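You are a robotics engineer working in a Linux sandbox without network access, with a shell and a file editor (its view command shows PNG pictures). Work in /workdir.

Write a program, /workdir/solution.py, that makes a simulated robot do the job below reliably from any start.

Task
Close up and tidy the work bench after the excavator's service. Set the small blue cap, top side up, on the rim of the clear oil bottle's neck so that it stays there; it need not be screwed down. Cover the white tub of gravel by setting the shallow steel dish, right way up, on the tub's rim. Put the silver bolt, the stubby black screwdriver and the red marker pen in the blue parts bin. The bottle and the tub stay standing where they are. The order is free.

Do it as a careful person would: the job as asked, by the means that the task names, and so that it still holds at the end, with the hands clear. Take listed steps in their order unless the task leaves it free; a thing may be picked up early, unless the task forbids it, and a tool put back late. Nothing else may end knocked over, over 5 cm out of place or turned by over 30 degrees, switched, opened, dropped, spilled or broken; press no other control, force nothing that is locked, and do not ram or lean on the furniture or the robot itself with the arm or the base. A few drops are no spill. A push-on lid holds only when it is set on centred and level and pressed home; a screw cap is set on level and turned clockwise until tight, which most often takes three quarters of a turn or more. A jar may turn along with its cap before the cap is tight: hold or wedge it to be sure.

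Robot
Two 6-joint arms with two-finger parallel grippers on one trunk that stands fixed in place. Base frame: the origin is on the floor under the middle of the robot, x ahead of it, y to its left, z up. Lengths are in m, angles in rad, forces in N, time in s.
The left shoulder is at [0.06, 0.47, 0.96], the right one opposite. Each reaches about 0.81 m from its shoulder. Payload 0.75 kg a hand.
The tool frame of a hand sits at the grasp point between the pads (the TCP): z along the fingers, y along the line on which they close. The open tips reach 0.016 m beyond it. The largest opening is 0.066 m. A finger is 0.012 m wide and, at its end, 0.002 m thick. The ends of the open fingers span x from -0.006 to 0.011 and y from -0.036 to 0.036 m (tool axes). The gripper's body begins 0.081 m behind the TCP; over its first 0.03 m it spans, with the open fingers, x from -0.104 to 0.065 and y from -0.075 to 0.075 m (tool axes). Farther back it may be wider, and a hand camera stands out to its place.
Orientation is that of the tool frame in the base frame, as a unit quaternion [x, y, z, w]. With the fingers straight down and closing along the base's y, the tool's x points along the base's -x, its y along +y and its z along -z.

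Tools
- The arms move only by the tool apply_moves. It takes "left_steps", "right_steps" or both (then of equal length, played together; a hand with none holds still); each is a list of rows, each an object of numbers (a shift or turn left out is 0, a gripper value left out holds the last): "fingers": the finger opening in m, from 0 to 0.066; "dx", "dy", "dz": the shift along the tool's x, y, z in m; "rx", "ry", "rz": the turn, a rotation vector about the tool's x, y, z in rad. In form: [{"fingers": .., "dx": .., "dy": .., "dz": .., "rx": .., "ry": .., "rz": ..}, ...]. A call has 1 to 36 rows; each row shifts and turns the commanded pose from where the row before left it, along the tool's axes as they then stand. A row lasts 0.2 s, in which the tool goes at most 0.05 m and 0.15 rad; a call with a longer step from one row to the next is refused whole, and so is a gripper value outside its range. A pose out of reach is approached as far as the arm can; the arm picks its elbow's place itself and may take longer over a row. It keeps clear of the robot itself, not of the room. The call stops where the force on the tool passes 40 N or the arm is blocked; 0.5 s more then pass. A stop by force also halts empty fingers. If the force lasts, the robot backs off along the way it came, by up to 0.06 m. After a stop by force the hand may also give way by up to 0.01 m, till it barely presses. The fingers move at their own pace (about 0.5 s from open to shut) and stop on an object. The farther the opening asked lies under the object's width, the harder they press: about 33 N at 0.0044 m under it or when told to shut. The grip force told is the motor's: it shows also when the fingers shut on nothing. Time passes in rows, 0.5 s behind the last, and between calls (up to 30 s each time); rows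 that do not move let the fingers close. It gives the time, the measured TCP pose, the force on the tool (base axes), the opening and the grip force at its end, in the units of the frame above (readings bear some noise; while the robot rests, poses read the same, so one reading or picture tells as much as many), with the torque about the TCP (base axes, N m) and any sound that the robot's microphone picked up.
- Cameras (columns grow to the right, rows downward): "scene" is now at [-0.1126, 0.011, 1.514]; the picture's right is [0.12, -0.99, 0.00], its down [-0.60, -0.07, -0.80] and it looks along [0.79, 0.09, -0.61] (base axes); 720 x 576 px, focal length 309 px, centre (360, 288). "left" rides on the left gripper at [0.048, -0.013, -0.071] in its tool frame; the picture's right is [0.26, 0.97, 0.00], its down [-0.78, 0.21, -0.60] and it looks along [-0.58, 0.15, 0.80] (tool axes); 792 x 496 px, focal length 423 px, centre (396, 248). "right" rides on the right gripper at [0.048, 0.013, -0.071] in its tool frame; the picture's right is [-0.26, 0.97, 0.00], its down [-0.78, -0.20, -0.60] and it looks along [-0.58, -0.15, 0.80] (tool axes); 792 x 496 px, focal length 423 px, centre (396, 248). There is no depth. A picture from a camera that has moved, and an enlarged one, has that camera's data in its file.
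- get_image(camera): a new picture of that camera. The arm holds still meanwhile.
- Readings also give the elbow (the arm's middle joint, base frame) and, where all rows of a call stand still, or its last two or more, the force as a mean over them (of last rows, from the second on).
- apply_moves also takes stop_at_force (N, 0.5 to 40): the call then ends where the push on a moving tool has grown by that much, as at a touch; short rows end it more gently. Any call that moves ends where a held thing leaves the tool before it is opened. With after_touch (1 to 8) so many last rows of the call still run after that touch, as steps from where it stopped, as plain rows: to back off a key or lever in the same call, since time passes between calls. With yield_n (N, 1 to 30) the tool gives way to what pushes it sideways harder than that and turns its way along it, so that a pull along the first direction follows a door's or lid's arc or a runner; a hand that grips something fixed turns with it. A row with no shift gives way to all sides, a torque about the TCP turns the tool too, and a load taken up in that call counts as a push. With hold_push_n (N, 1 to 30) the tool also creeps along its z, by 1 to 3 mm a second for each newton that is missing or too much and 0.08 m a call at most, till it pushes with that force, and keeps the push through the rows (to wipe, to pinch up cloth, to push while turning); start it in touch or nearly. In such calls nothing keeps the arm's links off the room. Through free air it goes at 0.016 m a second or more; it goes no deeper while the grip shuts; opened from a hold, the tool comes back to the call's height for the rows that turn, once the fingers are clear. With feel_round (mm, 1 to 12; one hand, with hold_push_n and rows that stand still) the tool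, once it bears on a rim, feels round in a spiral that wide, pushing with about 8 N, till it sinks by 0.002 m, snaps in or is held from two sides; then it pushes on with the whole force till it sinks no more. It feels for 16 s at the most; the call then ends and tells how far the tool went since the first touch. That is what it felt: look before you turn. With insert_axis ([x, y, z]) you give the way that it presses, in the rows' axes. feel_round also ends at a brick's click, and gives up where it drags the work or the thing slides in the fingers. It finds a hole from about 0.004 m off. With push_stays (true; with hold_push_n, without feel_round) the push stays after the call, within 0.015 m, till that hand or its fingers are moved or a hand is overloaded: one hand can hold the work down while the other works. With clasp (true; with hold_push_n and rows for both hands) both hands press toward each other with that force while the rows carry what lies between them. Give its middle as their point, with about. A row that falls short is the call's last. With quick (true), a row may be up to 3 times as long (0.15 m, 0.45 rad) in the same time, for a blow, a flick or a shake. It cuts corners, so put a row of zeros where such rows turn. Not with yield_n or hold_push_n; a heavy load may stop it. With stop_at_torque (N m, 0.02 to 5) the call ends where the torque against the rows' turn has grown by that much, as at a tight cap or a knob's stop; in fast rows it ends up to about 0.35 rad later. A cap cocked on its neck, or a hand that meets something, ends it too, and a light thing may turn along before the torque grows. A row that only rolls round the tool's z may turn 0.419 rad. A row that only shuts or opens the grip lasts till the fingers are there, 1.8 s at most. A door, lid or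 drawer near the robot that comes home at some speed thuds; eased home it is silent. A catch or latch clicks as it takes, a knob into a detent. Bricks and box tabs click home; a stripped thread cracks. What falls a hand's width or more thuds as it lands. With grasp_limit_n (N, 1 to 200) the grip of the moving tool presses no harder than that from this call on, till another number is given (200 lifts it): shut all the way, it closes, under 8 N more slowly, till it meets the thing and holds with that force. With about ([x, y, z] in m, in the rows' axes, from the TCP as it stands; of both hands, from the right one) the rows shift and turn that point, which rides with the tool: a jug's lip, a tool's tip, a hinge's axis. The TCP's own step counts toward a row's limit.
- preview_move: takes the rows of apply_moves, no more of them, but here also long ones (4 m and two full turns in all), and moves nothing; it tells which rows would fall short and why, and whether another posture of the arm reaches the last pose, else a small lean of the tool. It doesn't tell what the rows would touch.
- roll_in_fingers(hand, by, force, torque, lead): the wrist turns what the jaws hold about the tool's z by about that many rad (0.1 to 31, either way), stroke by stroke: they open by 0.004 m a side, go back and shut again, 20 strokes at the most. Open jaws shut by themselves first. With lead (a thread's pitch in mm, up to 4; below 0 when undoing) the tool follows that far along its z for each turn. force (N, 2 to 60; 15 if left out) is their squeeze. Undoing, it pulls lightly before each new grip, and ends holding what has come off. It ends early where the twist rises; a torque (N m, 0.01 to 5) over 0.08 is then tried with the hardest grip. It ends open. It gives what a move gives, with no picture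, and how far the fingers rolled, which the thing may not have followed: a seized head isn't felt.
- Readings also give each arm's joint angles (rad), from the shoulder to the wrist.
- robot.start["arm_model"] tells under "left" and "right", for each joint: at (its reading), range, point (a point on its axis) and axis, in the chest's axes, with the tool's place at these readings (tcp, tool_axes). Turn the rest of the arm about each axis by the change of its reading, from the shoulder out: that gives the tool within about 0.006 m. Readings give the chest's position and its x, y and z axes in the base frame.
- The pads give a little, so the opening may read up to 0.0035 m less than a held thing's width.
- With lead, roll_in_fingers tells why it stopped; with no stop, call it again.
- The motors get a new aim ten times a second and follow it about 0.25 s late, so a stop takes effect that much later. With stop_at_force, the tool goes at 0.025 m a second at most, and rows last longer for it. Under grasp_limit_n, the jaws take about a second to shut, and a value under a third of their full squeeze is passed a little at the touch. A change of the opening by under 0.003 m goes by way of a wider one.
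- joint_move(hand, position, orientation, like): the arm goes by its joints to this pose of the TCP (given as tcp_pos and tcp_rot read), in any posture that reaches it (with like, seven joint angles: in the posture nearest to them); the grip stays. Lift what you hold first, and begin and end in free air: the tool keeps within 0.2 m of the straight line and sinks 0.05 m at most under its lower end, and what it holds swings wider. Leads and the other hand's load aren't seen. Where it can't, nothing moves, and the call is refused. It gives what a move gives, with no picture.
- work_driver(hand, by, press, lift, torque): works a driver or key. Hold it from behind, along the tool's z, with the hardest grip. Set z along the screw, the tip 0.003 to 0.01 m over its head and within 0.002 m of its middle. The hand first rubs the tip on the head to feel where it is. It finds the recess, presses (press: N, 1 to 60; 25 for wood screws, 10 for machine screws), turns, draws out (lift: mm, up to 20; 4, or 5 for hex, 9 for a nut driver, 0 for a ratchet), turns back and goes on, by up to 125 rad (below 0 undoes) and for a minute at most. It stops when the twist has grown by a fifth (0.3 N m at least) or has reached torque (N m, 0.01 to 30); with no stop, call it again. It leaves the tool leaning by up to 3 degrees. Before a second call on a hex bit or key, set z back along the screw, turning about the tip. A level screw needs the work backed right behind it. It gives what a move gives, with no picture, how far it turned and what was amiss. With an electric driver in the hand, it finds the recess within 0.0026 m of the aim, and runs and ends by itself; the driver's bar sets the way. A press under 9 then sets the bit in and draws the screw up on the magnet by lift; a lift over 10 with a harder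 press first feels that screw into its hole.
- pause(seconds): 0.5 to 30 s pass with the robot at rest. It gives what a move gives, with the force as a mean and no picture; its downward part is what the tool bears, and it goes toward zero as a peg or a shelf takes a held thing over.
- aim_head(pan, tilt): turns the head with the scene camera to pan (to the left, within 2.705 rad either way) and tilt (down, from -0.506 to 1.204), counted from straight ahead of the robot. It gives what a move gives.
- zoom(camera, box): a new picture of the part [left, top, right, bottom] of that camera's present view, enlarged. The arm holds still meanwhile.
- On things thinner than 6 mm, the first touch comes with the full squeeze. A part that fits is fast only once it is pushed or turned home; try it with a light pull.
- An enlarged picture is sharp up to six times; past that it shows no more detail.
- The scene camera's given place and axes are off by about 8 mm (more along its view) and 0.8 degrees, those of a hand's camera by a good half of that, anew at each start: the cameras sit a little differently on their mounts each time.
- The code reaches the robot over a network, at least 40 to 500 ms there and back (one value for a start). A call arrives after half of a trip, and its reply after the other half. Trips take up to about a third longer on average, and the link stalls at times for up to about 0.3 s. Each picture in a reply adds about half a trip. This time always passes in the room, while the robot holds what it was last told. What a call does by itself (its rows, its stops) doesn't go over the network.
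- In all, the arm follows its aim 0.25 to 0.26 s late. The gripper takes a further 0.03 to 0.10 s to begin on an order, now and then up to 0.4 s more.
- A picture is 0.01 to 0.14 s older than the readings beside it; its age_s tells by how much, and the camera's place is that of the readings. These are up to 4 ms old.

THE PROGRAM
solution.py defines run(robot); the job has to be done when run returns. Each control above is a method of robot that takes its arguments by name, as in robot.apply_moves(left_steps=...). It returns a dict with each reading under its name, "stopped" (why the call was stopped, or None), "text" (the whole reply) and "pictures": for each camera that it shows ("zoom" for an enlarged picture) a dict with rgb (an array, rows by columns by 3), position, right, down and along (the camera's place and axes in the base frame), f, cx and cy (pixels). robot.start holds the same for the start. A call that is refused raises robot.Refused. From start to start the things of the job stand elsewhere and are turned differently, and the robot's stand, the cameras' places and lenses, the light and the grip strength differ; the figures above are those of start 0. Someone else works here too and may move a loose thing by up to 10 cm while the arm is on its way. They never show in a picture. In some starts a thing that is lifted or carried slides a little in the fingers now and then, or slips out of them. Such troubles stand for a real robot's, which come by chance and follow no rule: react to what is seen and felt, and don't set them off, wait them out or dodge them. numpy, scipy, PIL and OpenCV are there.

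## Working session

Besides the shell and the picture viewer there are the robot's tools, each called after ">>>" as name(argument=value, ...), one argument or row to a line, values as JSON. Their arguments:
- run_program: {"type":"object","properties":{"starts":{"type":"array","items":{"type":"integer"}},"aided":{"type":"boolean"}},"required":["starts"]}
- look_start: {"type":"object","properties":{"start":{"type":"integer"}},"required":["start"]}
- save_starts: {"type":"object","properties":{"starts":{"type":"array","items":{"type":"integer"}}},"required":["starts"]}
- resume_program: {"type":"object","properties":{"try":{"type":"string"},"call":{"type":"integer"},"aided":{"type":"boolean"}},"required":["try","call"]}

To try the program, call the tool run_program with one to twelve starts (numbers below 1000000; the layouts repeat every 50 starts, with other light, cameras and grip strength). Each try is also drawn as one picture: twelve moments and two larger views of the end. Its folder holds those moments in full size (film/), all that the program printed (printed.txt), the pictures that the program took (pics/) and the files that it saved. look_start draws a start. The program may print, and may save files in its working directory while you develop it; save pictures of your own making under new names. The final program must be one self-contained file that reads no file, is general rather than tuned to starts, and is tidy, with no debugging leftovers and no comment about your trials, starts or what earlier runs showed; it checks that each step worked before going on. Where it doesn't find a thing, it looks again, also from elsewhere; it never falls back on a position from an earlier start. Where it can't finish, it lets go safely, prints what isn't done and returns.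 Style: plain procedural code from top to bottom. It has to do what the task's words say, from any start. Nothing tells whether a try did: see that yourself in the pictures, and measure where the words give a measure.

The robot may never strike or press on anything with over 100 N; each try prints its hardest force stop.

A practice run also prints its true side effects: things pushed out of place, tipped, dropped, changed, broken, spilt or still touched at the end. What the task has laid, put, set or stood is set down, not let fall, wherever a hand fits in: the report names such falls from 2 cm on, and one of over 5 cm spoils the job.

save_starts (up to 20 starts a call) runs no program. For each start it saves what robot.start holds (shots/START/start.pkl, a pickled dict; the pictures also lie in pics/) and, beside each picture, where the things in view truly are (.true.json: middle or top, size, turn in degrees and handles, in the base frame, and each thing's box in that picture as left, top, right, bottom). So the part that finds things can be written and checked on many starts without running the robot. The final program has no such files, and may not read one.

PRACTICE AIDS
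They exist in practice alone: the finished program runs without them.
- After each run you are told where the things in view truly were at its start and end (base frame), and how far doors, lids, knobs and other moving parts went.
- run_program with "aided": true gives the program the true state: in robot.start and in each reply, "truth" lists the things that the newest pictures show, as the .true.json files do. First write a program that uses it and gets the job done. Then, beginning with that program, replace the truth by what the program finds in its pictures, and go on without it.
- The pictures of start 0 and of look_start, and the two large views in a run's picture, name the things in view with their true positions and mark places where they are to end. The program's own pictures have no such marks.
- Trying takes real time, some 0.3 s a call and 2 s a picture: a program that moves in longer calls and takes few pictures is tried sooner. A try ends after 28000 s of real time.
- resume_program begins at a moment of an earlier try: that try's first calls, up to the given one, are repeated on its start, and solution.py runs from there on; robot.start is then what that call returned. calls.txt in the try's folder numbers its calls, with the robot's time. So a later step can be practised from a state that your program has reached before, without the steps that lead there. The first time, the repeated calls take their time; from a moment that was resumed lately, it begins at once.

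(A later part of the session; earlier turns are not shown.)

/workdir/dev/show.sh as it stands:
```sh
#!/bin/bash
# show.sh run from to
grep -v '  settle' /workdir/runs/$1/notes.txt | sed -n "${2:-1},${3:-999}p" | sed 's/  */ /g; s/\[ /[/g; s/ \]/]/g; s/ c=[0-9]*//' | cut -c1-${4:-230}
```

>>> run_program(
  starts=[2,17,19,21,28,29],
  aided=true,
)

```text
start 2: the program ran to its end; ended at 575 s after 244 calls; force stops 1, the hardest at 40 N; side effects: none; picture: runs/017_start2/film.png
truly, at the start (base frame, m): lid middle [0.54, -0.5, 0.908], turned -90.0 degrees; bottle of hydraulic oil middle [0.405, -0.352, 0.994], turned -82.0 degrees; steel parts dish middle [0.62, -0.04, 0.921], turned -90.0 degrees; tub of model gravel middle [0.515, -0.214, 0.943], turned 100.0 degrees; marker pen middle [0.381, 0.328, 0.909], turned -110.0 degrees; parts bin middle [0.67, 0.18, 0.962], turned -5.0 degrees; stubby screwdriver middle [0.423, 0.043, 0.916], turned 178.0 degrees; bolt middle [0.401, -0.139, 0.909], turned 128.0 degrees; kitchen scale tare button middle [0.634, 0.355, 0.919], slid to -0.0 (shut 0.0, open 0.002); right bench drawer middle [0.518, -0.37, 0.789], slid to 0.0 (shut 0.0, open 0.34)
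truly, at the end (base frame, m): lid middle [0.405, -0.352, 1.086], turned -178.0 degrees; bottle of hydraulic oil middle [0.405, -0.352, 0.994], turned -81.0 degrees; steel parts dish middle [0.51, -0.21, 0.996], turned -140.0 degrees; tub of model gravel middle [0.515, -0.214, 0.943], turned 100.0 degrees; parts bin middle [0.67, 0.185, 0.962], turned -5.0 degrees; stubby screwdriver middle [0.685, 0.181, 0.92], turned 180.0 degrees; bolt middle [0.712, 0.218, 0.913], turned 176.0 degrees; right bench drawer middle [0.518, -0.37, 0.789], slid to 0.0 (shut 0.0, open 0.34)
truly, parts that move: kitchen scale tare button slides from 0 (shut) to 2 (open) mm: -0 at the start, -0 to -0 on the way, -0 at the end; right bench drawer slides from 0 (shut) to 340 (open) mm: 0 at the start, 0 to 0 on the way, 0 at the end; left bench drawer slides from 0 (shut) to 340 (open) mm: 0 at the start, 0 to 0 on the way, 0 at the end; charger start key slides from 0 (shut) to 2 (open) mm: -0 at the start, -0 to -0 on the way, -0 at the end; oil flow dial turns from -120 (shut) to 120 (open) degrees: 0 at the start, 0 to 0 on the way, 0 at the end; right stick turns from 0 (shut) to 25 (open) degrees: 0 at the start, 0 to 0 on the way, 0 at the end; right stick sideways turns from 0 (shut) to 25 (open) degrees: -0 at the start, -0 to -0 on the way, -0 at the end; left stick turns from 0 (shut) to 25 (open) degrees: 0 at the start, 0 to 0 on the way, 0 at the end
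[96 t=227 c=103] Setback: the left arm has no free way.
[122 t=282 c=118] Setback: the left arm was stopped: stopped in row 6 (left hand): the force on the tool passed its limit at 40 N (the readings are from after the stop); the commanded pose is now the measured one.
[244 t=575 c=479] end: real 1562 views 106

start 17: the program ran to its end; ended at 771 s after 335 calls; force stops 0; side effects: bolt was let fall 3 cm into its place; picture: runs/017_start17/film.png
truly, at the start (base frame, m): lid middle [0.54, -0.45, 0.908], turned -90.0 degrees; bottle of hydraulic oil middle [0.58, -0.314, 0.994], turned -116.0 degrees; steel parts dish middle [0.607, -0.01, 0.921], turned -79.0 degrees; tub of model gravel middle [0.533, -0.187, 0.943], turned 170.0 degrees; marker pen middle [0.412, 0.393, 0.909], turned 106.0 degrees; parts bin middle [0.626, 0.239, 0.962], turned -76.0 degrees; stubby screwdriver middle [0.381, 0.054, 0.916], turned -83.0 degrees; bolt middle [0.374, -0.138, 0.909], turned -102.0 degrees; kitchen scale tare button middle [0.634, 0.405, 0.919], slid to -0.0 (shut 0.0, open 0.002)
truly, at the end (base frame, m): lid middle [0.58, -0.314, 1.086], turned -114.0 degrees; bottle of hydraulic oil middle [0.58, -0.314, 0.994], turned -116.0 degrees; steel parts dish middle [0.535, -0.188, 0.996], turned -50.0 degrees; tub of model gravel middle [0.533, -0.187, 0.943], turned 170.0 degrees; marker pen middle [0.61, 0.235, 0.913], turned -110.0 degrees; parts bin middle [0.626, 0.238, 0.962], turned -75.0 degrees; stubby screwdriver middle [0.653, 0.233, 0.92], turned 86.0 degrees; bolt middle [0.562, 0.253, 0.912], turned 49.0 degrees
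truly, parts that move: kitchen scale tare button slides from 0 (shut) to 2 (open) mm: -0 at the start, -0 to -0 on the way, -0 at the end; left bench drawer slides from 0 (shut) to 340 (open) mm: 0 at the start, 0 to 0 on the way, 0 at the end; right bench drawer slides from 0 (shut) to 340 (open) mm: 0 at the start, 0 to 0 on the way, 0 at the end; charger start key slides from 0 (shut) to 2 (open) mm: -0 at the start, -0 to -0 on the way, -0 at the end; right stick sideways turns from 0 (shut) to 25 (open) degrees: -0 at the start, -0 to -0 on the way, -0 at the end; oil flow dial turns from -120 (shut) to 120 (open) degrees: 0 at the start, 0 to 0 on the way, 0 at the end; transmitter power switch slides from -12 (shut) to 0 (open) mm: -0 at the start, -0 to -0 on the way, -0 at the end; right stick turns from 0 (shut) to 25 (open) degrees: 0 at the start, 0 to 0 on the way, 0 at the end
[48 t=128 c=48] Setback: the marker is not where it was expected.
[125 t=296 c=74] Setback: the left arm has no free way.
[128 t=300 c=75] Setback: the left arm has no free way.
[157 t=351 c=88] Setback: the left arm has no free way.
[160 t=356 c=90] Setback: the left arm has no free way.
[214 t=477 c=115] Setback: the bolt is not in the fingers.
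[335 t=767 c=171] end: real 1429 views 144

start 19: the program ran to its end; ended at 753 s after 269 calls; force stops 2, the hardest at 40 N; side effects: none; picture: runs/017_start19/film.png
truly, at the start (base frame, m): lid middle [0.54, -0.4, 0.908], turned -90.0 degrees; bottle of hydraulic oil middle [0.576, -0.252, 0.994], turned -12.0 degrees; steel parts dish middle [0.646, 0.05, 0.921], turned -92.0 degrees; tub of model gravel middle [0.45, 0.0, 0.943], turned 95.0 degrees; marker pen middle [0.526, 0.554, 0.909], turned 150.0 degrees; parts bin middle [0.534, 0.281, 0.962], turned -78.0 degrees; stubby screwdriver middle [0.394, 0.12, 0.916], turned 165.0 degrees; bolt middle [0.507, 0.15, 0.909], turned 163.0 degrees
truly, at the end (base frame, m): lid middle [0.576, -0.252, 1.086], turned -121.0 degrees; bottle of hydraulic oil middle [0.576, -0.252, 0.994], turned -12.0 degrees; steel parts dish middle [0.449, -0.001, 0.996], turned -118.0 degrees; tub of model gravel middle [0.45, 0.0, 0.943], turned 95.0 degrees; marker pen middle [0.492, 0.276, 0.913], turned -79.0 degrees; parts bin middle [0.533, 0.283, 0.962], turned -79.0 degrees; stubby screwdriver middle [0.566, 0.282, 0.92], turned 98.0 degrees; bolt middle [0.541, 0.337, 0.91], turned -154.0 degrees
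truly, parts that move: kitchen scale tare button slides from 0 (shut) to 2 (open) mm: -0 at the start, -0 to -0 on the way, -0 at the end; left bench drawer slides from 0 (shut) to 340 (open) mm: 0 at the start, 0 to 0 on the way, 0 at the end; charger start key slides from 0 (shut) to 2 (open) mm: -0 at the start, -0 to -0 on the way, -0 at the end; right bench drawer slides from 0 (shut) to 340 (open) mm: 0 at the start, 0 to 0 on the way, 0 at the end; oil flow dial turns from -120 (shut) to 120 (open) degrees: 0 at the start, 0 to 0 on the way, 0 at the end; right stick turns from 0 (shut) to 25 (open) degrees: 0 at the start, 0 to 0 on the way, 0 at the end; right stick sideways turns from 0 (shut) to 25 (open) degrees: -0 at the start, -0 to -0 on the way, -0 at the end; right track lever turns from 0 (shut) to 25 (open) degrees: 0 at the start, 0 to 0 on the way, 0 at the end
[168 t=386 c=262] Setback: the cap did not stay where it was put.
[216 t=532 c=534] Setback: the bolt has to be gripped in another way.
[220 t=571 c=741] Setback: the left arm was stopped: stopped in row 11 (left hand): the force on the tool passed its limit at 40 N (the readings are from after the stop); the commanded pose is now the measured one.
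[221 t=574 c=741] Setback: the left arm was stopped: stopped in row 1 (left hand): the force on the tool passed its limit at 40 N (the readings are from after the stop); the commanded pose is now the measured one.
[226 t=620 c=921] Setback: the bolt has to be gripped in another way.
[233 t=667 c=1087] Setback: the bolt has to be gripped in another way.
[269 t=752 c=1251] end: real 2712 views 112

start 21: the program ran to its end; ended at 482 s after 281 calls; force stops 1, the hardest at 40 N; side effects: none; picture: runs/017_start21/film.png
truly, at the start (base frame, m): lid middle [0.54, -0.4, 0.908], turned -90.0 degrees; bottle of hydraulic oil middle [0.504, -0.307, 0.994], turned 34.0 degrees; steel parts dish middle [0.62, 0.06, 0.921], turned -90.0 degrees; tub of model gravel middle [0.422, -0.161, 0.943], turned -34.0 degrees; marker pen middle [0.446, 0.43, 0.909], turned 75.0 degrees; parts bin middle [0.57, 0.247, 0.962], turned 100.0 degrees; stubby screwdriver middle [0.393, 0.191, 0.916], turned -70.0 degrees; bolt middle [0.41, -0.014, 0.909], turned 19.0 degrees; kitchen scale tare button middle [0.634, 0.455, 0.919], slid to -0.0 (shut 0.0, open 0.002)
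truly, at the end (base frame, m): lid middle [0.504, -0.307, 1.086], turned -167.0 degrees; bottle of hydraulic oil middle [0.504, -0.307, 0.994], turned 34.0 degrees; steel parts dish middle [0.428, -0.155, 0.996], turned -136.0 degrees; tub of model gravel middle [0.422, -0.16, 0.943], turned -35.0 degrees; parts bin middle [0.57, 0.247, 0.962], turned 100.0 degrees; stubby screwdriver middle [0.591, 0.249, 0.92], turned -83.0 degrees; bolt middle [0.642, 0.232, 0.911], turned 125.0 degrees
truly, parts that move: kitchen scale tare button slides from 0 (shut) to 2 (open) mm: -0 at the start, -0 to -0 on the way, -0 at the end; left bench drawer slides from 0 (shut) to 340 (open) mm: 0 at the start, 0 to 0 on the way, 0 at the end; charger start key slides from 0 (shut) to 2 (open) mm: -0 at the start, -0 to -0 on the way, -0 at the end; right bench drawer slides from 0 (shut) to 340 (open) mm: 0 at the start, 0 to 0 on the way, 0 at the end; oil flow dial turns from -120 (shut) to 120 (open) degrees: 0 at the start, 0 to 0 on the way, 0 at the end; transmitter power switch slides from -12 (shut) to 0 (open) mm: -0 at the start, -0 to -0 on the way, -0 at the end; right stick turns from 0 (shut) to 25 (open) degrees: 0 at the start, 0 to 0 on the way, 0 at the end; right stick sideways turns from 0 (shut) to 25 (open) degrees: -0 at the start, -0 to -0 on the way, -0 at the end
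[57 t=117 c=44] Setback: the left arm was stopped: stopped in row 8 (left hand): the held thing left the tool; the commanded pose is now the measured one.
[194 t=364 c=105] Setback: the left arm was stopped: stopped in row 6 (left hand): the force on the tool passed its limit at 40 N (the readings are from after the stop); the commanded pose is now the measured one.
[246 t=440 c=122] Setback: the cap did not stay where it was put.
[281 t=482 c=133] end: real 976 views 120

start 28: the program ran to its end; ended at 528 s after 228 calls; force stops 0; side effects: none; picture: runs/017_start28/film.png
truly, at the start (base frame, m): lid middle [0.59, -0.4, 0.908], turned -90.0 degrees; bottle of hydraulic oil middle [0.522, -0.261, 0.994], turned 150.0 degrees; steel parts dish middle [0.65, 0.067, 0.921], turned -70.0 degrees; tub of model gravel middle [0.576, -0.13, 0.943], turned 81.0 degrees; marker pen middle [0.587, 0.486, 0.909], turned -81.0 degrees; parts bin middle [0.626, 0.273, 0.962], turned 84.0 degrees; stubby screwdriver middle [0.51, 0.101, 0.916], turned -109.0 degrees; bolt middle [0.462, -0.051, 0.909], turned 7.0 degrees
truly, at the end (base frame, m): lid middle [0.522, -0.261, 1.086], turned -140.0 degrees; bottle of hydraulic oil middle [0.522, -0.261, 0.994], turned 150.0 degrees; steel parts dish middle [0.579, -0.133, 0.996], turned -138.0 degrees; tub of model gravel middle [0.576, -0.13, 0.943], turned 81.0 degrees; parts bin middle [0.626, 0.273, 0.962], turned 84.0 degrees; stubby screwdriver middle [0.645, 0.267, 0.921], turned 87.0 degrees
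truly, parts that move: kitchen scale tare button slides from 0 (shut) to 2 (open) mm: -0 at the start, -0 to -0 on the way, -0 at the end; left bench drawer slides from 0 (shut) to 340 (open) mm: 0 at the start, 0 to 0 on the way, 0 at the end; right bench drawer slides from 0 (shut) to 340 (open) mm: 0 at the start, 0 to 0 on the way, 0 at the end; charger start key slides from 0 (shut) to 2 (open) mm: -0 at the start, -0 to -0 on the way, -0 at the end; oil flow dial turns from -120 (shut) to 120 (open) degrees: 0 at the start, 0 to 0 on the way, 0 at the end; transmitter power switch slides from -12 (shut) to 0 (open) mm: -0 at the start, -0 to -0 on the way, -0 at the end; right stick turns from 0 (shut) to 25 (open) degrees: 0 at the start, 0 to 0 on the way, 0 at the end; right stick sideways turns from 0 (shut) to 25 (open) degrees: -0 at the start, -0 to -0 on the way, -0 at the end
[228 t=526 c=175] end: real 1034 views 100

start 29: the program ran to its end; ended at 609 s after 280 calls; force stops 0; side effects: none; picture: runs/017_start29/film.png
truly, at the start (base frame, m): lid middle [0.54, -0.4, 0.908], turned -90.0 degrees; bottle of hydraulic oil middle [0.447, -0.356, 0.994], turned 113.0 degrees; steel parts dish middle [0.62, 0.06, 0.921], turned -90.0 degrees; tub of model gravel middle [0.594, -0.213, 0.943], turned 115.0 degrees; marker pen middle [0.456, 0.46, 0.909], turned -67.0 degrees; parts bin middle [0.604, 0.263, 0.962], turned -100.0 degrees; stubby screwdriver middle [0.385, 0.152, 0.916], turned 178.0 degrees; bolt middle [0.412, 0.014, 0.909], turned 59.0 degrees; kitchen scale tare button middle [0.634, 0.455, 0.919], slid to -0.0 (shut 0.0, open 0.002)
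truly, at the end (base frame, m): lid middle [0.447, -0.356, 1.086], turned 156.0 degrees; bottle of hydraulic oil middle [0.447, -0.356, 0.994], turned 113.0 degrees; steel parts dish middle [0.594, -0.215, 0.996], turned 180.0 degrees; tub of model gravel middle [0.593, -0.213, 0.943], turned 116.0 degrees; marker pen middle [0.565, 0.268, 0.913], turned -120.0 degrees; parts bin middle [0.604, 0.263, 0.962], turned -100.0 degrees
truly, parts that move: kitchen scale tare button slides from 0 (shut) to 2 (open) mm: -0 at the start, -0 to -0 on the way, -0 at the end; left bench drawer slides from 0 (shut) to 340 (open) mm: 0 at the start, 0 to 0 on the way, 0 at the end; right bench drawer slides from 0 (shut) to 340 (open) mm: 0 at the start, 0 to 0 on the way, 0 at the end; charger start key slides from 0 (shut) to 2 (open) mm: -0 at the start, -0 to -0 on the way, -0 at the end; oil flow dial turns from -120 (shut) to 120 (open) degrees: 0 at the start, 0 to 0 on the way, 0 at the end; right stick sideways turns from 0 (shut) to 25 (open) degrees: -0 at the start, -0 to -0 on the way, -0 at the end; left stick sideways turns from 0 (shut) to 25 (open) degrees: -0 at the start, -0 to -0 on the way, -0 at the end
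[106 t=244 c=72] Setback: the bolt has to be gripped in another way.
[190 t=426 c=118] Setback: the dish did not stay where it was put.
[280 t=605 c=146] end: real 1175 views 123
```

```bash
cd /workdir/dev; ./show.sh 017_start2 9 70 200 | grep -v fingers | sed -n 1,52p
```

```text
[41 t=65] search screwdriver 1.42/6.5 err [-5.7 1.8 -3.] z 916 tilt 0
[41 t=65] search bolt 1.09/6.3 err [-6.3 2.3 -1.7] z 909 tilt 0
[41 t=65] PLAN marker left bench g0 cost 11.27 worst 1.00 lean 2.00
[45 t=103] look 15 tcp [378. 334. 1032.] gap 28.9 | marker 0.24/0.7 0.36/1.0 moved 0.0mm 0d err [-3.6 0.7 0.] z 909 tilt 0 
[48 t=108] look 17 tcp [377. 333. 946.] gap 28.9 | marker 0.20/0.7 0.23/0.8 moved 0.0mm 0d err [-3.6 0.7 0.] z 909 tilt 0 
[51 t=112] look 19 tcp [379. 334. 920.] gap 28.9 | marker 0.17/0.7 0.18/0.6 moved 0.0mm 0d err [-3.6 0.7 0.] z 909 tilt 0 
[56 t=117] look 21 tcp [378. 333. 939.] gap 15.8 | marker -0.01/0.1 0.14/0.5 moved 0.7mm 0d err [-3.6 0.6 -0.2] z 931 tilt 2 
[59 t=120] look 23 tcp [412. 266. 945.] gap 15.8 | marker -0.00/0.1 0.11/0.7 moved 0.0mm 0d err [-4. 1.1 0.7] z 937 tilt 2 
[62 t=125] look 25 tcp [432. 185. 928.] gap 15.8 | marker -0.00/0.1 0.22/0.7 moved 1.6mm 0d err [-4.7 1.1 1.4] z 918 tilt 2 
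[68 t=132] look 27 tcp [431. 183. 970.] gap 28.5 | marker 0.20/0.7 0.35/1.0 moved 0.3mm 1d err [-3.6 1.6 0.] z 909 tilt 0 
[68 t=132] PLAN marker left bin g0 cost 9.09 worst 1.00 lean 6.00
[74 t=179] look 29 tcp [415. 223. 948.] gap 28.5 | marker 0.14/0.4 0.33/0.9 moved 0.4mm 0d err [-3.3 1.6 0.] z 909 tilt 0 
[77 t=182] look 31 tcp [415. 222. 922.] gap 28.5 | marker 0.11/0.5 0.22/0.6 moved 0.0mm 0d err [-3.3 1.6 0.] z 909 tilt 0 
[82 t=187] look 33 tcp [416. 223. 940.] gap 15.9 | bin 0.00/0.0 0.28/0.7 moved 1.1mm 1d err [-5.2 0.6 0.5] z 962 tilt 0 | marker 0.04/0.1 0.25/0.7 moved 1.3mm 1d err [-3.5 2.3 0.5] z 930 tilt 3 
[86 t=200] look 35 tcp [720. 158. 1087.] gap 15.9 | bin 0.01/0.1 0.27/0.8 moved 0.0mm 0d err [-5.2 0.6 0.5] z 962 tilt 0 | marker 0.01/0.1 0.20/0.8 moved 1.4mm 1d err [-5.1 0.2 1.3] z 1059 tilt 82 
[90 t=211] look 37 tcp [704. 142. 963.] gap 15.9 | bin 0.00/0.0 0.22/0.7 moved 0.0mm 0d err [-5.2 0.6 0.5] z 962 tilt 0 | marker 0.05/0.1 0.01/0.0 moved 0.0mm 0d err [-4.5 -1. 0.8] z 941 tilt 49 
[95 t=222] look 39 tcp [714. 170. 1037.] gap 28.9 | marker 0.00/0.0 0.00/0.0 moved 0.0mm 0d err [-0.5 5. 1.] z 913 tilt 18 
[95 t=222] PLAN screwdriver left bin g0 cost 3.87 worst 1.00 lean 33.00
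[96 t=227] Setback: the left arm has no free way.
[98 t=229] PLAN screwdriver left bin g0 cost 3.91 worst 1.00 lean 32.00
[102 t=241] look 41 tcp [449. 42. 1039.] gap 44.8 | screwdriver 0.00/0.0 0.32/1.0 moved 0.8mm 0d err [-4.9 1.6 -3.] z 916 tilt 0 
[105 t=247] look 43 tcp [451. 44. 952.] gap 44.8 | screwdriver 0.14/0.4 0.14/0.5 moved 1.1mm 2d err [-5.9 1. -3.] z 916 tilt 0 
[109 t=253] look 45 tcp [451. 41. 929.] gap 44.8 | screwdriver 0.13/0.6 0.08/0.2 moved 1.8mm 0d err [-4.1 0.8 -3.] z 916 tilt 0 
[114 t=259] look 47 tcp [451. 43. 939.] gap 34.2 | bin -0.01/0.3 0.21/0.6 moved 0.0mm 0d err [-5. -1.7 0.5] z 962 tilt 0 | screwdriver 0.05/0.6 0.02/0.0 moved 0.0mm 0d err [-4.5 1.1 -2.6] z 934 tilt 1
[117 t=267] look 49 tcp [703. 200. 1060.] gap 34.2 | bin 0.00/0.0 0.32/0.8 moved 1.9mm 0d err [-4.9 0.2 0.5] z 962 tilt 0 | screwdriver 0.11/0.5 0.10/0.6 moved 2.6mm 2d err [-2.4 -1.5 -3.7] z 1046 til
[121 t=278] look 51 tcp [713. 184. 941.] gap 34.1 | bin 0.02/0.0 0.21/0.7 moved 0.0mm 0d err [-4.9 0.2 0.5] z 962 tilt 0 | screwdriver -0.07/0.5 0.00/0.0 moved 0.5mm 1d err [-4.8 0.7 -5.6] z 933 tilt 
[122 t=282] TEXT stopped in row 6 (left hand): the force on the tool passed its limit at 40 N (the readings are from after the stop); the commanded pose is now the measured one []
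[122 t=282] Setback: the left arm was stopped: stopped in row 6 (left hand): the force on the tool passed its limit at 40 N (the readings are from after the stop); the commanded pose is now the measur
[125 t=285] look 53 tcp [712. 175. 959.] gap 34.1 | bin 0.02/0.0 0.21/0.7 moved 0.0mm 0d err [-4.9 0.2 0.5] z 962 tilt 0 | screwdriver -0.04/0.5 0.00/0.0 moved 0.0mm 0d err [-4.5 -0.3 -5.7] z 950 tilt
[130 t=292] look 55 tcp [710. 181. 943.] gap 34.1 | bin 0.02/0.0 0.21/0.7 moved 0.0mm 0d err [-4.9 0.2 0.5] z 962 tilt 0 | screwdriver -0.07/0.5 0.00/0.0 moved 0.0mm 0d err [-4.4 -0.5 -5.8] z 935 tilt
[137 t=302] look 57 tcp [718. 200. 987.] gap 45.1 | screwdriver 0.00/0.0 0.00/0.0 moved 0.0mm 0d err [-6.6 -0.4 -2.] z 920 tilt 22 
[137 t=302] PLAN bolt NONE [(np.float64(17.8), np.float64(1.3), 10), (np.float64(17.7), np.float64(1.3), 10), (np.float64(31.3), np.float64(1.36), 26), (np.float64(35.9), np.float64(1.55), 26), (np.fl
[137 t=302] PLAN dish right tub g0 cost 0.62 worst 0.45 lean 33.00
[142 t=345] look 59 tcp [528. -28. 1039.] gap 26.4 | dish 0.07/0.2 0.19/0.6 moved 0.0mm 0d err [-6.2 1.1 0.] z 921 tilt 0 
[146 t=352] look 61 tcp [536. -27. 966.] gap 26.4 | dish 0.15/0.4 0.06/0.4 moved 0.0mm 0d err [-6.2 1.1 0.] z 921 tilt 0 
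[149 t=355] look 63 tcp [541. -29. 939.] gap 26.4 | dish 0.07/0.2 0.05/0.4 moved 0.5mm 0d err [-5.8 1. 0.] z 921 tilt 0 
[154 t=361] look 65 tcp [544. -31. 958.] gap 4.4 | tub 0.00/0.0 0.38/0.8 moved 2.3mm 0d err [-4.2 0.5 -0.5] z 943 tilt 0 | dish 0.12/0.2 0.13/0.3 moved 23.9mm 16d err [-4.9 14.4 -4.7] z 931 tilt 10 
[157 t=367] look 67 tcp [492. -86. 1044.] gap 4.4 | tub 0.00/0.0 0.41/0.9 moved 0.0mm 0d err [-4.2 0.5 -0.5] z 943 tilt 0 | dish 0.15/0.2 0.01/0.2 moved 11.8mm 2d err [-2.7 2.9 -7.9] z 1028 tilt 4 
[161 t=374] look 69 tcp [465. -151. 1032.] gap 4.4 | tub -0.02/0.2 0.16/0.4 moved 0.0mm 0d err [-4.2 0.5 -0.5] z 943 tilt 0 | dish 0.18/0.2 -0.01/0.1 moved 5.7mm 6d err [1.1 -2.5 -5.5] z 1020 tilt 5 
[164 t=378] look 71 tcp [467. -149. 1033.] gap 4.4 | tub -0.02/0.1 0.17/0.4 moved 0.0mm 0d err [-4.2 0.5 -0.5] z 943 tilt 0 | dish 0.18/0.2 -0.03/0.1 moved 1.5mm 2d err [0.9 -2.4 -5.3] z 1017 tilt 2 
[170 t=387] look 73 tcp [458. -141. 1085.] gap 26.3 | dish 0.09/0.4 0.06/0.5 moved 7.2mm 1d err [-1.7 1.3 -4.4] z 996 tilt 0 
[170 t=387] PLAN bolt NONE [(np.float64(17.6), np.float64(1.29), 10), (np.float64(17.2), np.float64(1.29), 10), (np.float64(32.3), np.float64(1.31), 26), (np.float64(27.3), np.float64(1.33), 26), (np.
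[170 t=387] PLAN cap right bottle g0 cost 0.00 worst 0.00 lean 0.00
[174 t=425] look 75 tcp [534. -494. 1040.] gap 50.2 | cap 0.25/1.0 0.25/0.6 moved 0.0mm 0d err [-6. 1. 0.] z 908 tilt 0 
[178 t=431] look 77 tcp [534. -496. 943.] gap 50.2 | cap 0.33/1.0 0.18/0.5 moved 1.2mm 0d err [-6.7 0.1 0.] z 908 tilt 0 
[182 t=435] look 79 tcp [532. -497. 922.] gap 50.2 | cap 0.22/1.0 0.11/0.2 moved 0.6mm 0d err [-7. -0.5 0.] z 908 tilt 0 
```

```bash
cd /workdir/dev; ./show.sh 017_start17 9 110 200 | grep -v fingers | sed -n 1,72p
```

```text
[41 t=82] search screwdriver 1.35/5.8 err [4.3 -1.4 -3.] z 916 tilt 0
[41 t=82] search bolt 1.61/6.9 err [3.8 -0.8 -1.7] z 909 tilt 0
[41 t=82] PLAN marker left bin g0 cost 3.24 worst 0.86 lean 10.00
[45 t=122] look 15 tcp [422. 351. 1031.] gap 29.0 | marker 0.08/0.4 0.34/1.0 moved 0.0mm 0d err [5.4 -3.4 0.] z 909 tilt 0 
[48 t=128] look 17 tcp [424. 354. 946.] gap 29.0 | marker -0.34/0.5 -0.74/0.9 moved 0.0mm 0d err [-59.6 -50.4 0.] z 909 tilt 0 {'marker'}
[48 t=128] Setback: the marker is not where it was expected.
[77 t=181] stock set() {'marker': False, 'screwdriver': False, 'bolt': False, 'dish': False, 'cap': False}
[77 t=181] PLAN marker left bin g0 cost 3.16 worst 0.88 lean 8.00
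[81 t=198] look 27 tcp [471. 483. 1033.] gap 29.0 | marker 0.13/0.3 0.34/1.0 moved 0.0mm 0d err [5.3 -3.6 0.] z 909 tilt 0 
[85 t=205] look 29 tcp [472. 481. 945.] gap 29.0 | marker 0.16/0.5 0.31/1.0 moved 0.5mm 0d err [5.3 -3.1 0.] z 909 tilt 0 
[89 t=211] look 31 tcp [470. 483. 923.] gap 29.0 | marker 0.16/0.5 0.23/0.8 moved 0.0mm 0d err [5.3 -3.1 0.] z 909 tilt 0 
[94 t=218] look 33 tcp [469. 481. 943.] gap 18.6 | bin 0.00/0.0 0.40/1.0 moved 0.4mm 1d err [4.5 -2. 0.5] z 962 tilt 0 | marker 0.14/0.3 0.21/0.8 moved 0.9mm 1d err [5.6 -3.6 -0.3] z 934 tilt 0 
[98 t=234] look 35 tcp [580. 200. 1072.] gap 18.6 | bin 0.04/0.1 0.29/0.7 moved 0.7mm 0d err [4.9 -2.6 0.5] z 962 tilt 0 | marker 0.11/0.3 0.00/0.0 moved 0.0mm 0d err [4.6 -3. 0.8] z 1069 tilt 31 
[102 t=246] look 37 tcp [599. 193. 934.] gap 18.6 | bin 0.02/0.0 0.12/0.6 moved 1.7mm 0d err [3.2 -3.1 0.5] z 962 tilt 0 | marker 0.13/0.3 0.01/0.2 moved 1.1mm 0d err [5.8 -3.1 -0.] z 922 tilt 14 
[108 t=256] look 39 tcp [578. 187. 991.] gap 28.4 | marker 0.07/0.2 0.09/0.5 moved 0.4mm 1d err [5.4 -3.9 1.] z 913 tilt 18 
[108 t=256] PLAN screwdriver left bin g0 cost 4.55 worst 1.01 lean 15.00
[113 t=276] look 41 tcp [382. 88. 1040.] gap 44.6 | screwdriver 0.19/0.8 0.30/1.0 moved 0.6mm 0d err [4.8 -1.1 -3.] z 916 tilt 0 
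[117 t=284] look 43 tcp [383. 86. 946.] gap 44.6 | screwdriver 0.18/0.7 0.22/0.8 moved 0.0mm 0d err [4.8 -1.1 -3.] z 916 tilt 0 
[120 t=289] look 45 tcp [381. 86. 924.] gap 44.6 | screwdriver 0.06/0.7 0.22/0.6 moved 0.0mm 0d err [4.8 -1.1 -3.] z 916 tilt 0 
[125 t=296] look 47 tcp [381. 85. 943.] gap 33.6 | bin 0.00/0.0 0.11/0.4 moved 0.0mm 0d err [3.2 -3.1 0.5] z 962 tilt 0 | screwdriver 0.05/0.4 0.20/0.6 moved 1.1mm 1d err [4.6 -1.2 -4.] z 941 tilt 0 
[125 t=296] Setback: the left arm has no free way.
[128 t=300] look 49 tcp [381. 86. 970.] gap 33.6 | bin 0.00/0.0 0.11/0.3 moved 0.0mm 0d err [3.2 -3.1 0.5] z 962 tilt 0 | screwdriver 0.06/0.4 0.22/0.6 moved 0.0mm 0d err [4.1 -1. -3.9] z 968 tilt 0 
[128 t=300] Setback: the left arm has no free way.
[131 t=305] look 51 tcp [381. 85. 999.] gap 33.6 | screwdriver 0.06/0.4 0.23/0.6 moved 0.0mm 0d err [4.6 -1.7 -3.6] z 997 tilt 1 
[134 t=314] look 53 tcp [483. 380. 1030.] gap 33.8 | screwdriver 0.22/0.4 0.20/0.8 moved 2.8mm 2d err [6.4 -1.9 -4.2] z 1025 tilt 2 
[139 t=322] look 55 tcp [486. 379. 932.] gap 33.8 | screwdriver 0.16/0.4 0.23/0.8 moved 0.0mm 0d err [6.6 -2.2 -5.1] z 929 tilt 1 
[145 t=331] look 57 tcp [486. 375. 978.] gap 44.9 | screwdriver 0.16/0.8 0.25/1.0 moved 0.5mm 1d err [7. -2.2 -3.] z 916 tilt 0 
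[145 t=331] PLAN screwdriver left bin g0 cost 4.97 worst 0.99 lean 25.00
[149 t=341] look 59 tcp [487. 379. 948.] gap 44.9 | screwdriver 0.14/0.8 0.25/1.0 moved 0.0mm 0d err [7. -2.2 -3.] z 916 tilt 0 
[152 t=345] look 61 tcp [487. 378. 924.] gap 44.9 | screwdriver 0.08/0.6 0.23/0.9 moved 0.8mm 0d err [6.4 -2.8 -3.] z 916 tilt 0 
[157 t=351] look 63 tcp [484. 377. 943.] gap 34.9 | bin 0.00/0.0 0.38/1.0 moved 1.1mm 0d err [4. -2.4 0.5] z 962 tilt 0 | screwdriver 0.14/0.5 0.26/0.8 moved 0.7mm 0d err [6.4 -2. -4.2] z 940 tilt 1 
[157 t=351] Setback: the left arm has no free way.
[160 t=356] look 65 tcp [483. 377. 970.] gap 34.9 | bin 0.00/0.0 0.38/1.0 moved 0.0mm 0d err [4. -2.4 0.5] z 962 tilt 0 | screwdriver 0.16/0.5 0.24/0.8 moved 0.0mm 0d err [6.7 -2.1 -4.1] z 967 tilt 1 
[160 t=356] Setback: the left arm has no free way.
[163 t=361] look 67 tcp [483. 376. 999.] gap 34.9 | screwdriver 0.17/0.5 0.22/0.8 moved 0.7mm 0d err [6.9 -2.6 -4.1] z 995 tilt 1 
[166 t=368] look 69 tcp [458. 377. 934.] gap 34.9 | screwdriver 0.14/0.5 0.25/0.8 moved 0.9mm 0d err [6.1 -1.8 -3.7] z 929 tilt 1 
[172 t=376] look 71 tcp [462. 376. 978.] gap 45.4 | screwdriver 0.26/0.9 0.30/1.0 moved 0.3mm 0d err [7. -2.2 -3.] z 916 tilt 0 
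[172 t=376] PLAN screwdriver left bin g0 cost 2.99 worst 0.99 lean 2.00
[176 t=388] look 73 tcp [458. 377. 950.] gap 45.4 | screwdriver 0.20/0.6 0.33/1.0 moved 0.8mm 1d err [6.2 -2.2 -3.] z 916 tilt 0 
[179 t=393] look 75 tcp [459. 376. 924.] gap 45.4 | screwdriver 0.17/0.7 0.29/0.9 moved 0.6mm 0d err [6. -2.8 -3.] z 916 tilt 0 
[184 t=401] look 77 tcp [459. 376. 942.] gap 34.3 | bin 0.00/0.0 0.38/1.0 moved 0.0mm 0d err [4. -2.4 0.5] z 962 tilt 0 | screwdriver 0.16/0.5 0.18/0.6 moved 0.9mm 0d err [5.3 -3. -4.] z 940 tilt 2 
[188 t=414] look 79 tcp [622. 209. 1077.] gap 34.3 | bin 0.01/0.0 0.33/0.8 moved 0.0mm 0d err [4. -2.4 0.5] z 962 tilt 0 | screwdriver 0.16/0.4 0.00/0.0 moved 1.6mm 2d err [7.3 -2.9 -3.4] z 1069 tilt 
[193 t=427] look 81 tcp [647. 200. 944.] gap 34.3 | bin 0.04/0.0 0.16/0.7 moved 0.0mm 0d err [4. -2.4 0.5] z 962 tilt 0 | screwdriver -0.09/0.5 -0.02/0.1 moved 0.7mm 0d err [6.7 -4.3 -3.9] z 933 tilt 
[200 t=439] look 83 tcp [622. 193. 999.] gap 45.1 | screwdriver 0.05/0.2 -0.03/0.4 moved 2.2mm 2d err [4.8 -2.6 -2.] z 920 tilt 0 
[200 t=439] PLAN bolt left bin g0 cost 3.97 worst 0.81 lean 34.00
[205 t=458] look 85 tcp [362. -111. 1029.] gap 19.1 | bolt 0.07/0.5 0.31/1.0 moved 0.3mm 0d err [4.1 -1. -1.7] z 909 tilt 0 
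[209 t=467] look 87 tcp [371. -119. 946.] gap 19.1 | bolt 0.30/1.0 0.19/0.5 moved 1.6mm 2d err [3.1 -2.2 -1.7] z 909 tilt 0 
[212 t=471] look 89 tcp [377. -121. 919.] gap 19.1 | bolt 0.25/0.9 0.20/0.4 moved 0.0mm 0d err [3.1 -2.2 -1.7] z 909 tilt 0 
[216 t=480] PLAN bolt left bin g0 cost 4.37 worst 0.92 lean 32.00
[220 t=487] look 91 tcp [370. -123. 947.] gap 18.8 | bolt 0.14/0.7 0.12/0.4 moved 11.2mm 1d err [-0.2 -7.2 -0.7] z 908 tilt 60 
[223 t=492] look 93 tcp [378. -132. 946.] gap 18.8 | bolt 0.20/0.9 0.13/0.4 moved 4.3mm 4d err [1.7 -3.3 -0.7] z 908 tilt 60 
[226 t=496] look 95 tcp [381. -127. 948.] gap 18.8 | bolt 0.21/1.0 0.20/0.5 moved 0.6mm 0d err [1.4 -2.8 -0.7] z 908 tilt 60 
[229 t=501] look 97 tcp [386. -127. 921.] gap 18.8 | bolt 0.22/0.9 0.20/0.4 moved 0.3mm 1d err [1.7 -2.9 -0.7] z 908 tilt 60 
[234 t=509] look 99 tcp [388. -129. 940.] gap 8.4 | bin 0.00/0.0 0.36/1.0 moved 0.0mm 0d err [4. -2.4 0.5] z 962 tilt 0 | bolt 0.20/0.5 0.08/0.4 moved 0.8mm 7d err [3.2 -3.8 -0.8] z 928 tilt 58 
[237 t=519] look 101 tcp [565. 221. 1078.] gap 8.3 | bin 0.08/0.2 0.30/0.7 moved 0.0mm 0d err [4. -2.4 0.5] z 962 tilt 0 | bolt 0.17/0.5 0.12/0.3 moved 1.2mm 1d err [4.1 -3.7 0.4] z 1065 tilt 41 
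[240 t=531] look 103 tcp [562. 244. 946.] gap 8.5 | bin -0.01/0.0 0.24/0.8 moved 0.0mm 0d err [4. -2.4 0.5] z 962 tilt 0 | bolt 0.31/0.5 0.00/0.0 moved 15.6mm 20d err [7.4 -8.6 -14.1] z 929 tilt 65 
[247 t=571] look 105 tcp [547. 251. 965.] gap 8.5 | bin 0.00/0.0 0.17/0.5 moved 0.0mm 0d err [4. -2.4 0.5] z 962 tilt 0 | bolt 0.22/0.5 -0.04/0.1 moved 0.7mm 1d err [14.2 1.6 -11.4] z 952 tilt 59 
[250 t=575] look 107 tcp [546. 254. 962.] gap 8.5 | bin 0.00/0.0 0.18/0.5 moved 0.0mm 0d err [4. -2.4 0.5] z 962 tilt 0 | bolt 0.25/0.5 -0.00/0.1 moved 0.0mm 0d err [13.8 1.9 -10.7] z 949 tilt 55 
[256 t=587] look 109 tcp [547. 239. 1012.] gap 19.3 | bolt 0.25/0.8 0.00/0.0 moved 23.7mm 17d err [1.4 -8.1 0.3] z 912 tilt 60 
[256 t=587] PLAN dish right tub g0 cost 0.80 worst 0.68 lean 39.00
[262 t=614] look 111 tcp [525. 17. 1032.] gap 26.2 | dish 0.08/0.5 0.07/0.6 moved 0.0mm 0d err [3. -2.4 0.] z 921 tilt 0 
[266 t=623] look 113 tcp [541. 24. 962.] gap 26.2 | dish 0.13/0.4 0.03/0.2 moved 1.2mm 0d err [3.9 -1.7 0.] z 921 tilt 0 
[269 t=628] look 115 tcp [547. 22. 934.] gap 26.2 | dish 0.06/0.3 -0.01/0.2 moved 0.0mm 0d err [3.9 -1.7 0.] z 921 tilt 0 
[274 t=636] look 117 tcp [548. 20. 952.] gap 3.9 | tub 0.00/0.0 0.14/0.2 moved 1.4mm 0d err [4.3 -1.9 -0.5] z 943 tilt 0 | dish 0.07/0.2 -0.05/0.3 moved 6.8mm 5d err [3. -2.1 -0.3] z 936 tilt 4 
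[277 t=644] look 119 tcp [510. -120. 1053.] gap 3.9 | tub 0.00/0.0 0.26/0.8 moved 0.4mm 0d err [4.7 -1.9 -0.5] z 943 tilt 0 | dish 0.11/0.2 0.01/0.6 moved 23.3mm 17d err [5.8 14.1 -12.8] z 1040 tilt 1
[280 t=652] look 121 tcp [464. -185. 1033.] gap 3.9 | tub 0.02/0.1 0.19/0.6 moved 0.0mm 0d err [4.7 -1.9 -0.5] z 943 tilt 0 | dish 0.01/0.2 0.08/0.5 moved 19.2mm 14d err [3.1 -1.2 -2.7] z 1031 tilt 14
[283 t=660] look 123 tcp [466. -186. 1031.] gap 4.0 | tub 0.00/0.0 0.22/0.6 moved 0.0mm 0d err [4.7 -1.9 -0.5] z 943 tilt 0 | dish 0.08/0.2 0.18/0.6 moved 2.4mm 2d err [2.7 -1.6 -0.8] z 1021 tilt 2 
[290 t=673] look 125 tcp [459. -188. 1062.] gap 26.3 | dish 0.18/0.6 0.20/0.7 moved 0.0mm 0d err [2.7 -0.9 0.] z 996 tilt 0 
[290 t=673] PLAN cap right bottle g0 cost 0.11 worst 0.31 lean 30.00
[294 t=686] look 127 tcp [532. -456. 1034.] gap 50.3 | cap 0.41/1.0 0.37/1.0 moved 0.0mm 0d err [1.8 -0.8 0.] z 908 tilt 0 
[297 t=691] look 129 tcp [534. -451. 946.] gap 50.3 | cap 0.38/1.0 0.19/0.6 moved 0.0mm 0d err [1.8 -0.8 0.] z 908 tilt 0 
[301 t=696] look 131 tcp [535. -454. 923.] gap 50.3 | cap 0.36/1.0 0.06/0.1 moved 0.0mm 0d err [1.8 -0.8 0.] z 908 tilt 0 
```

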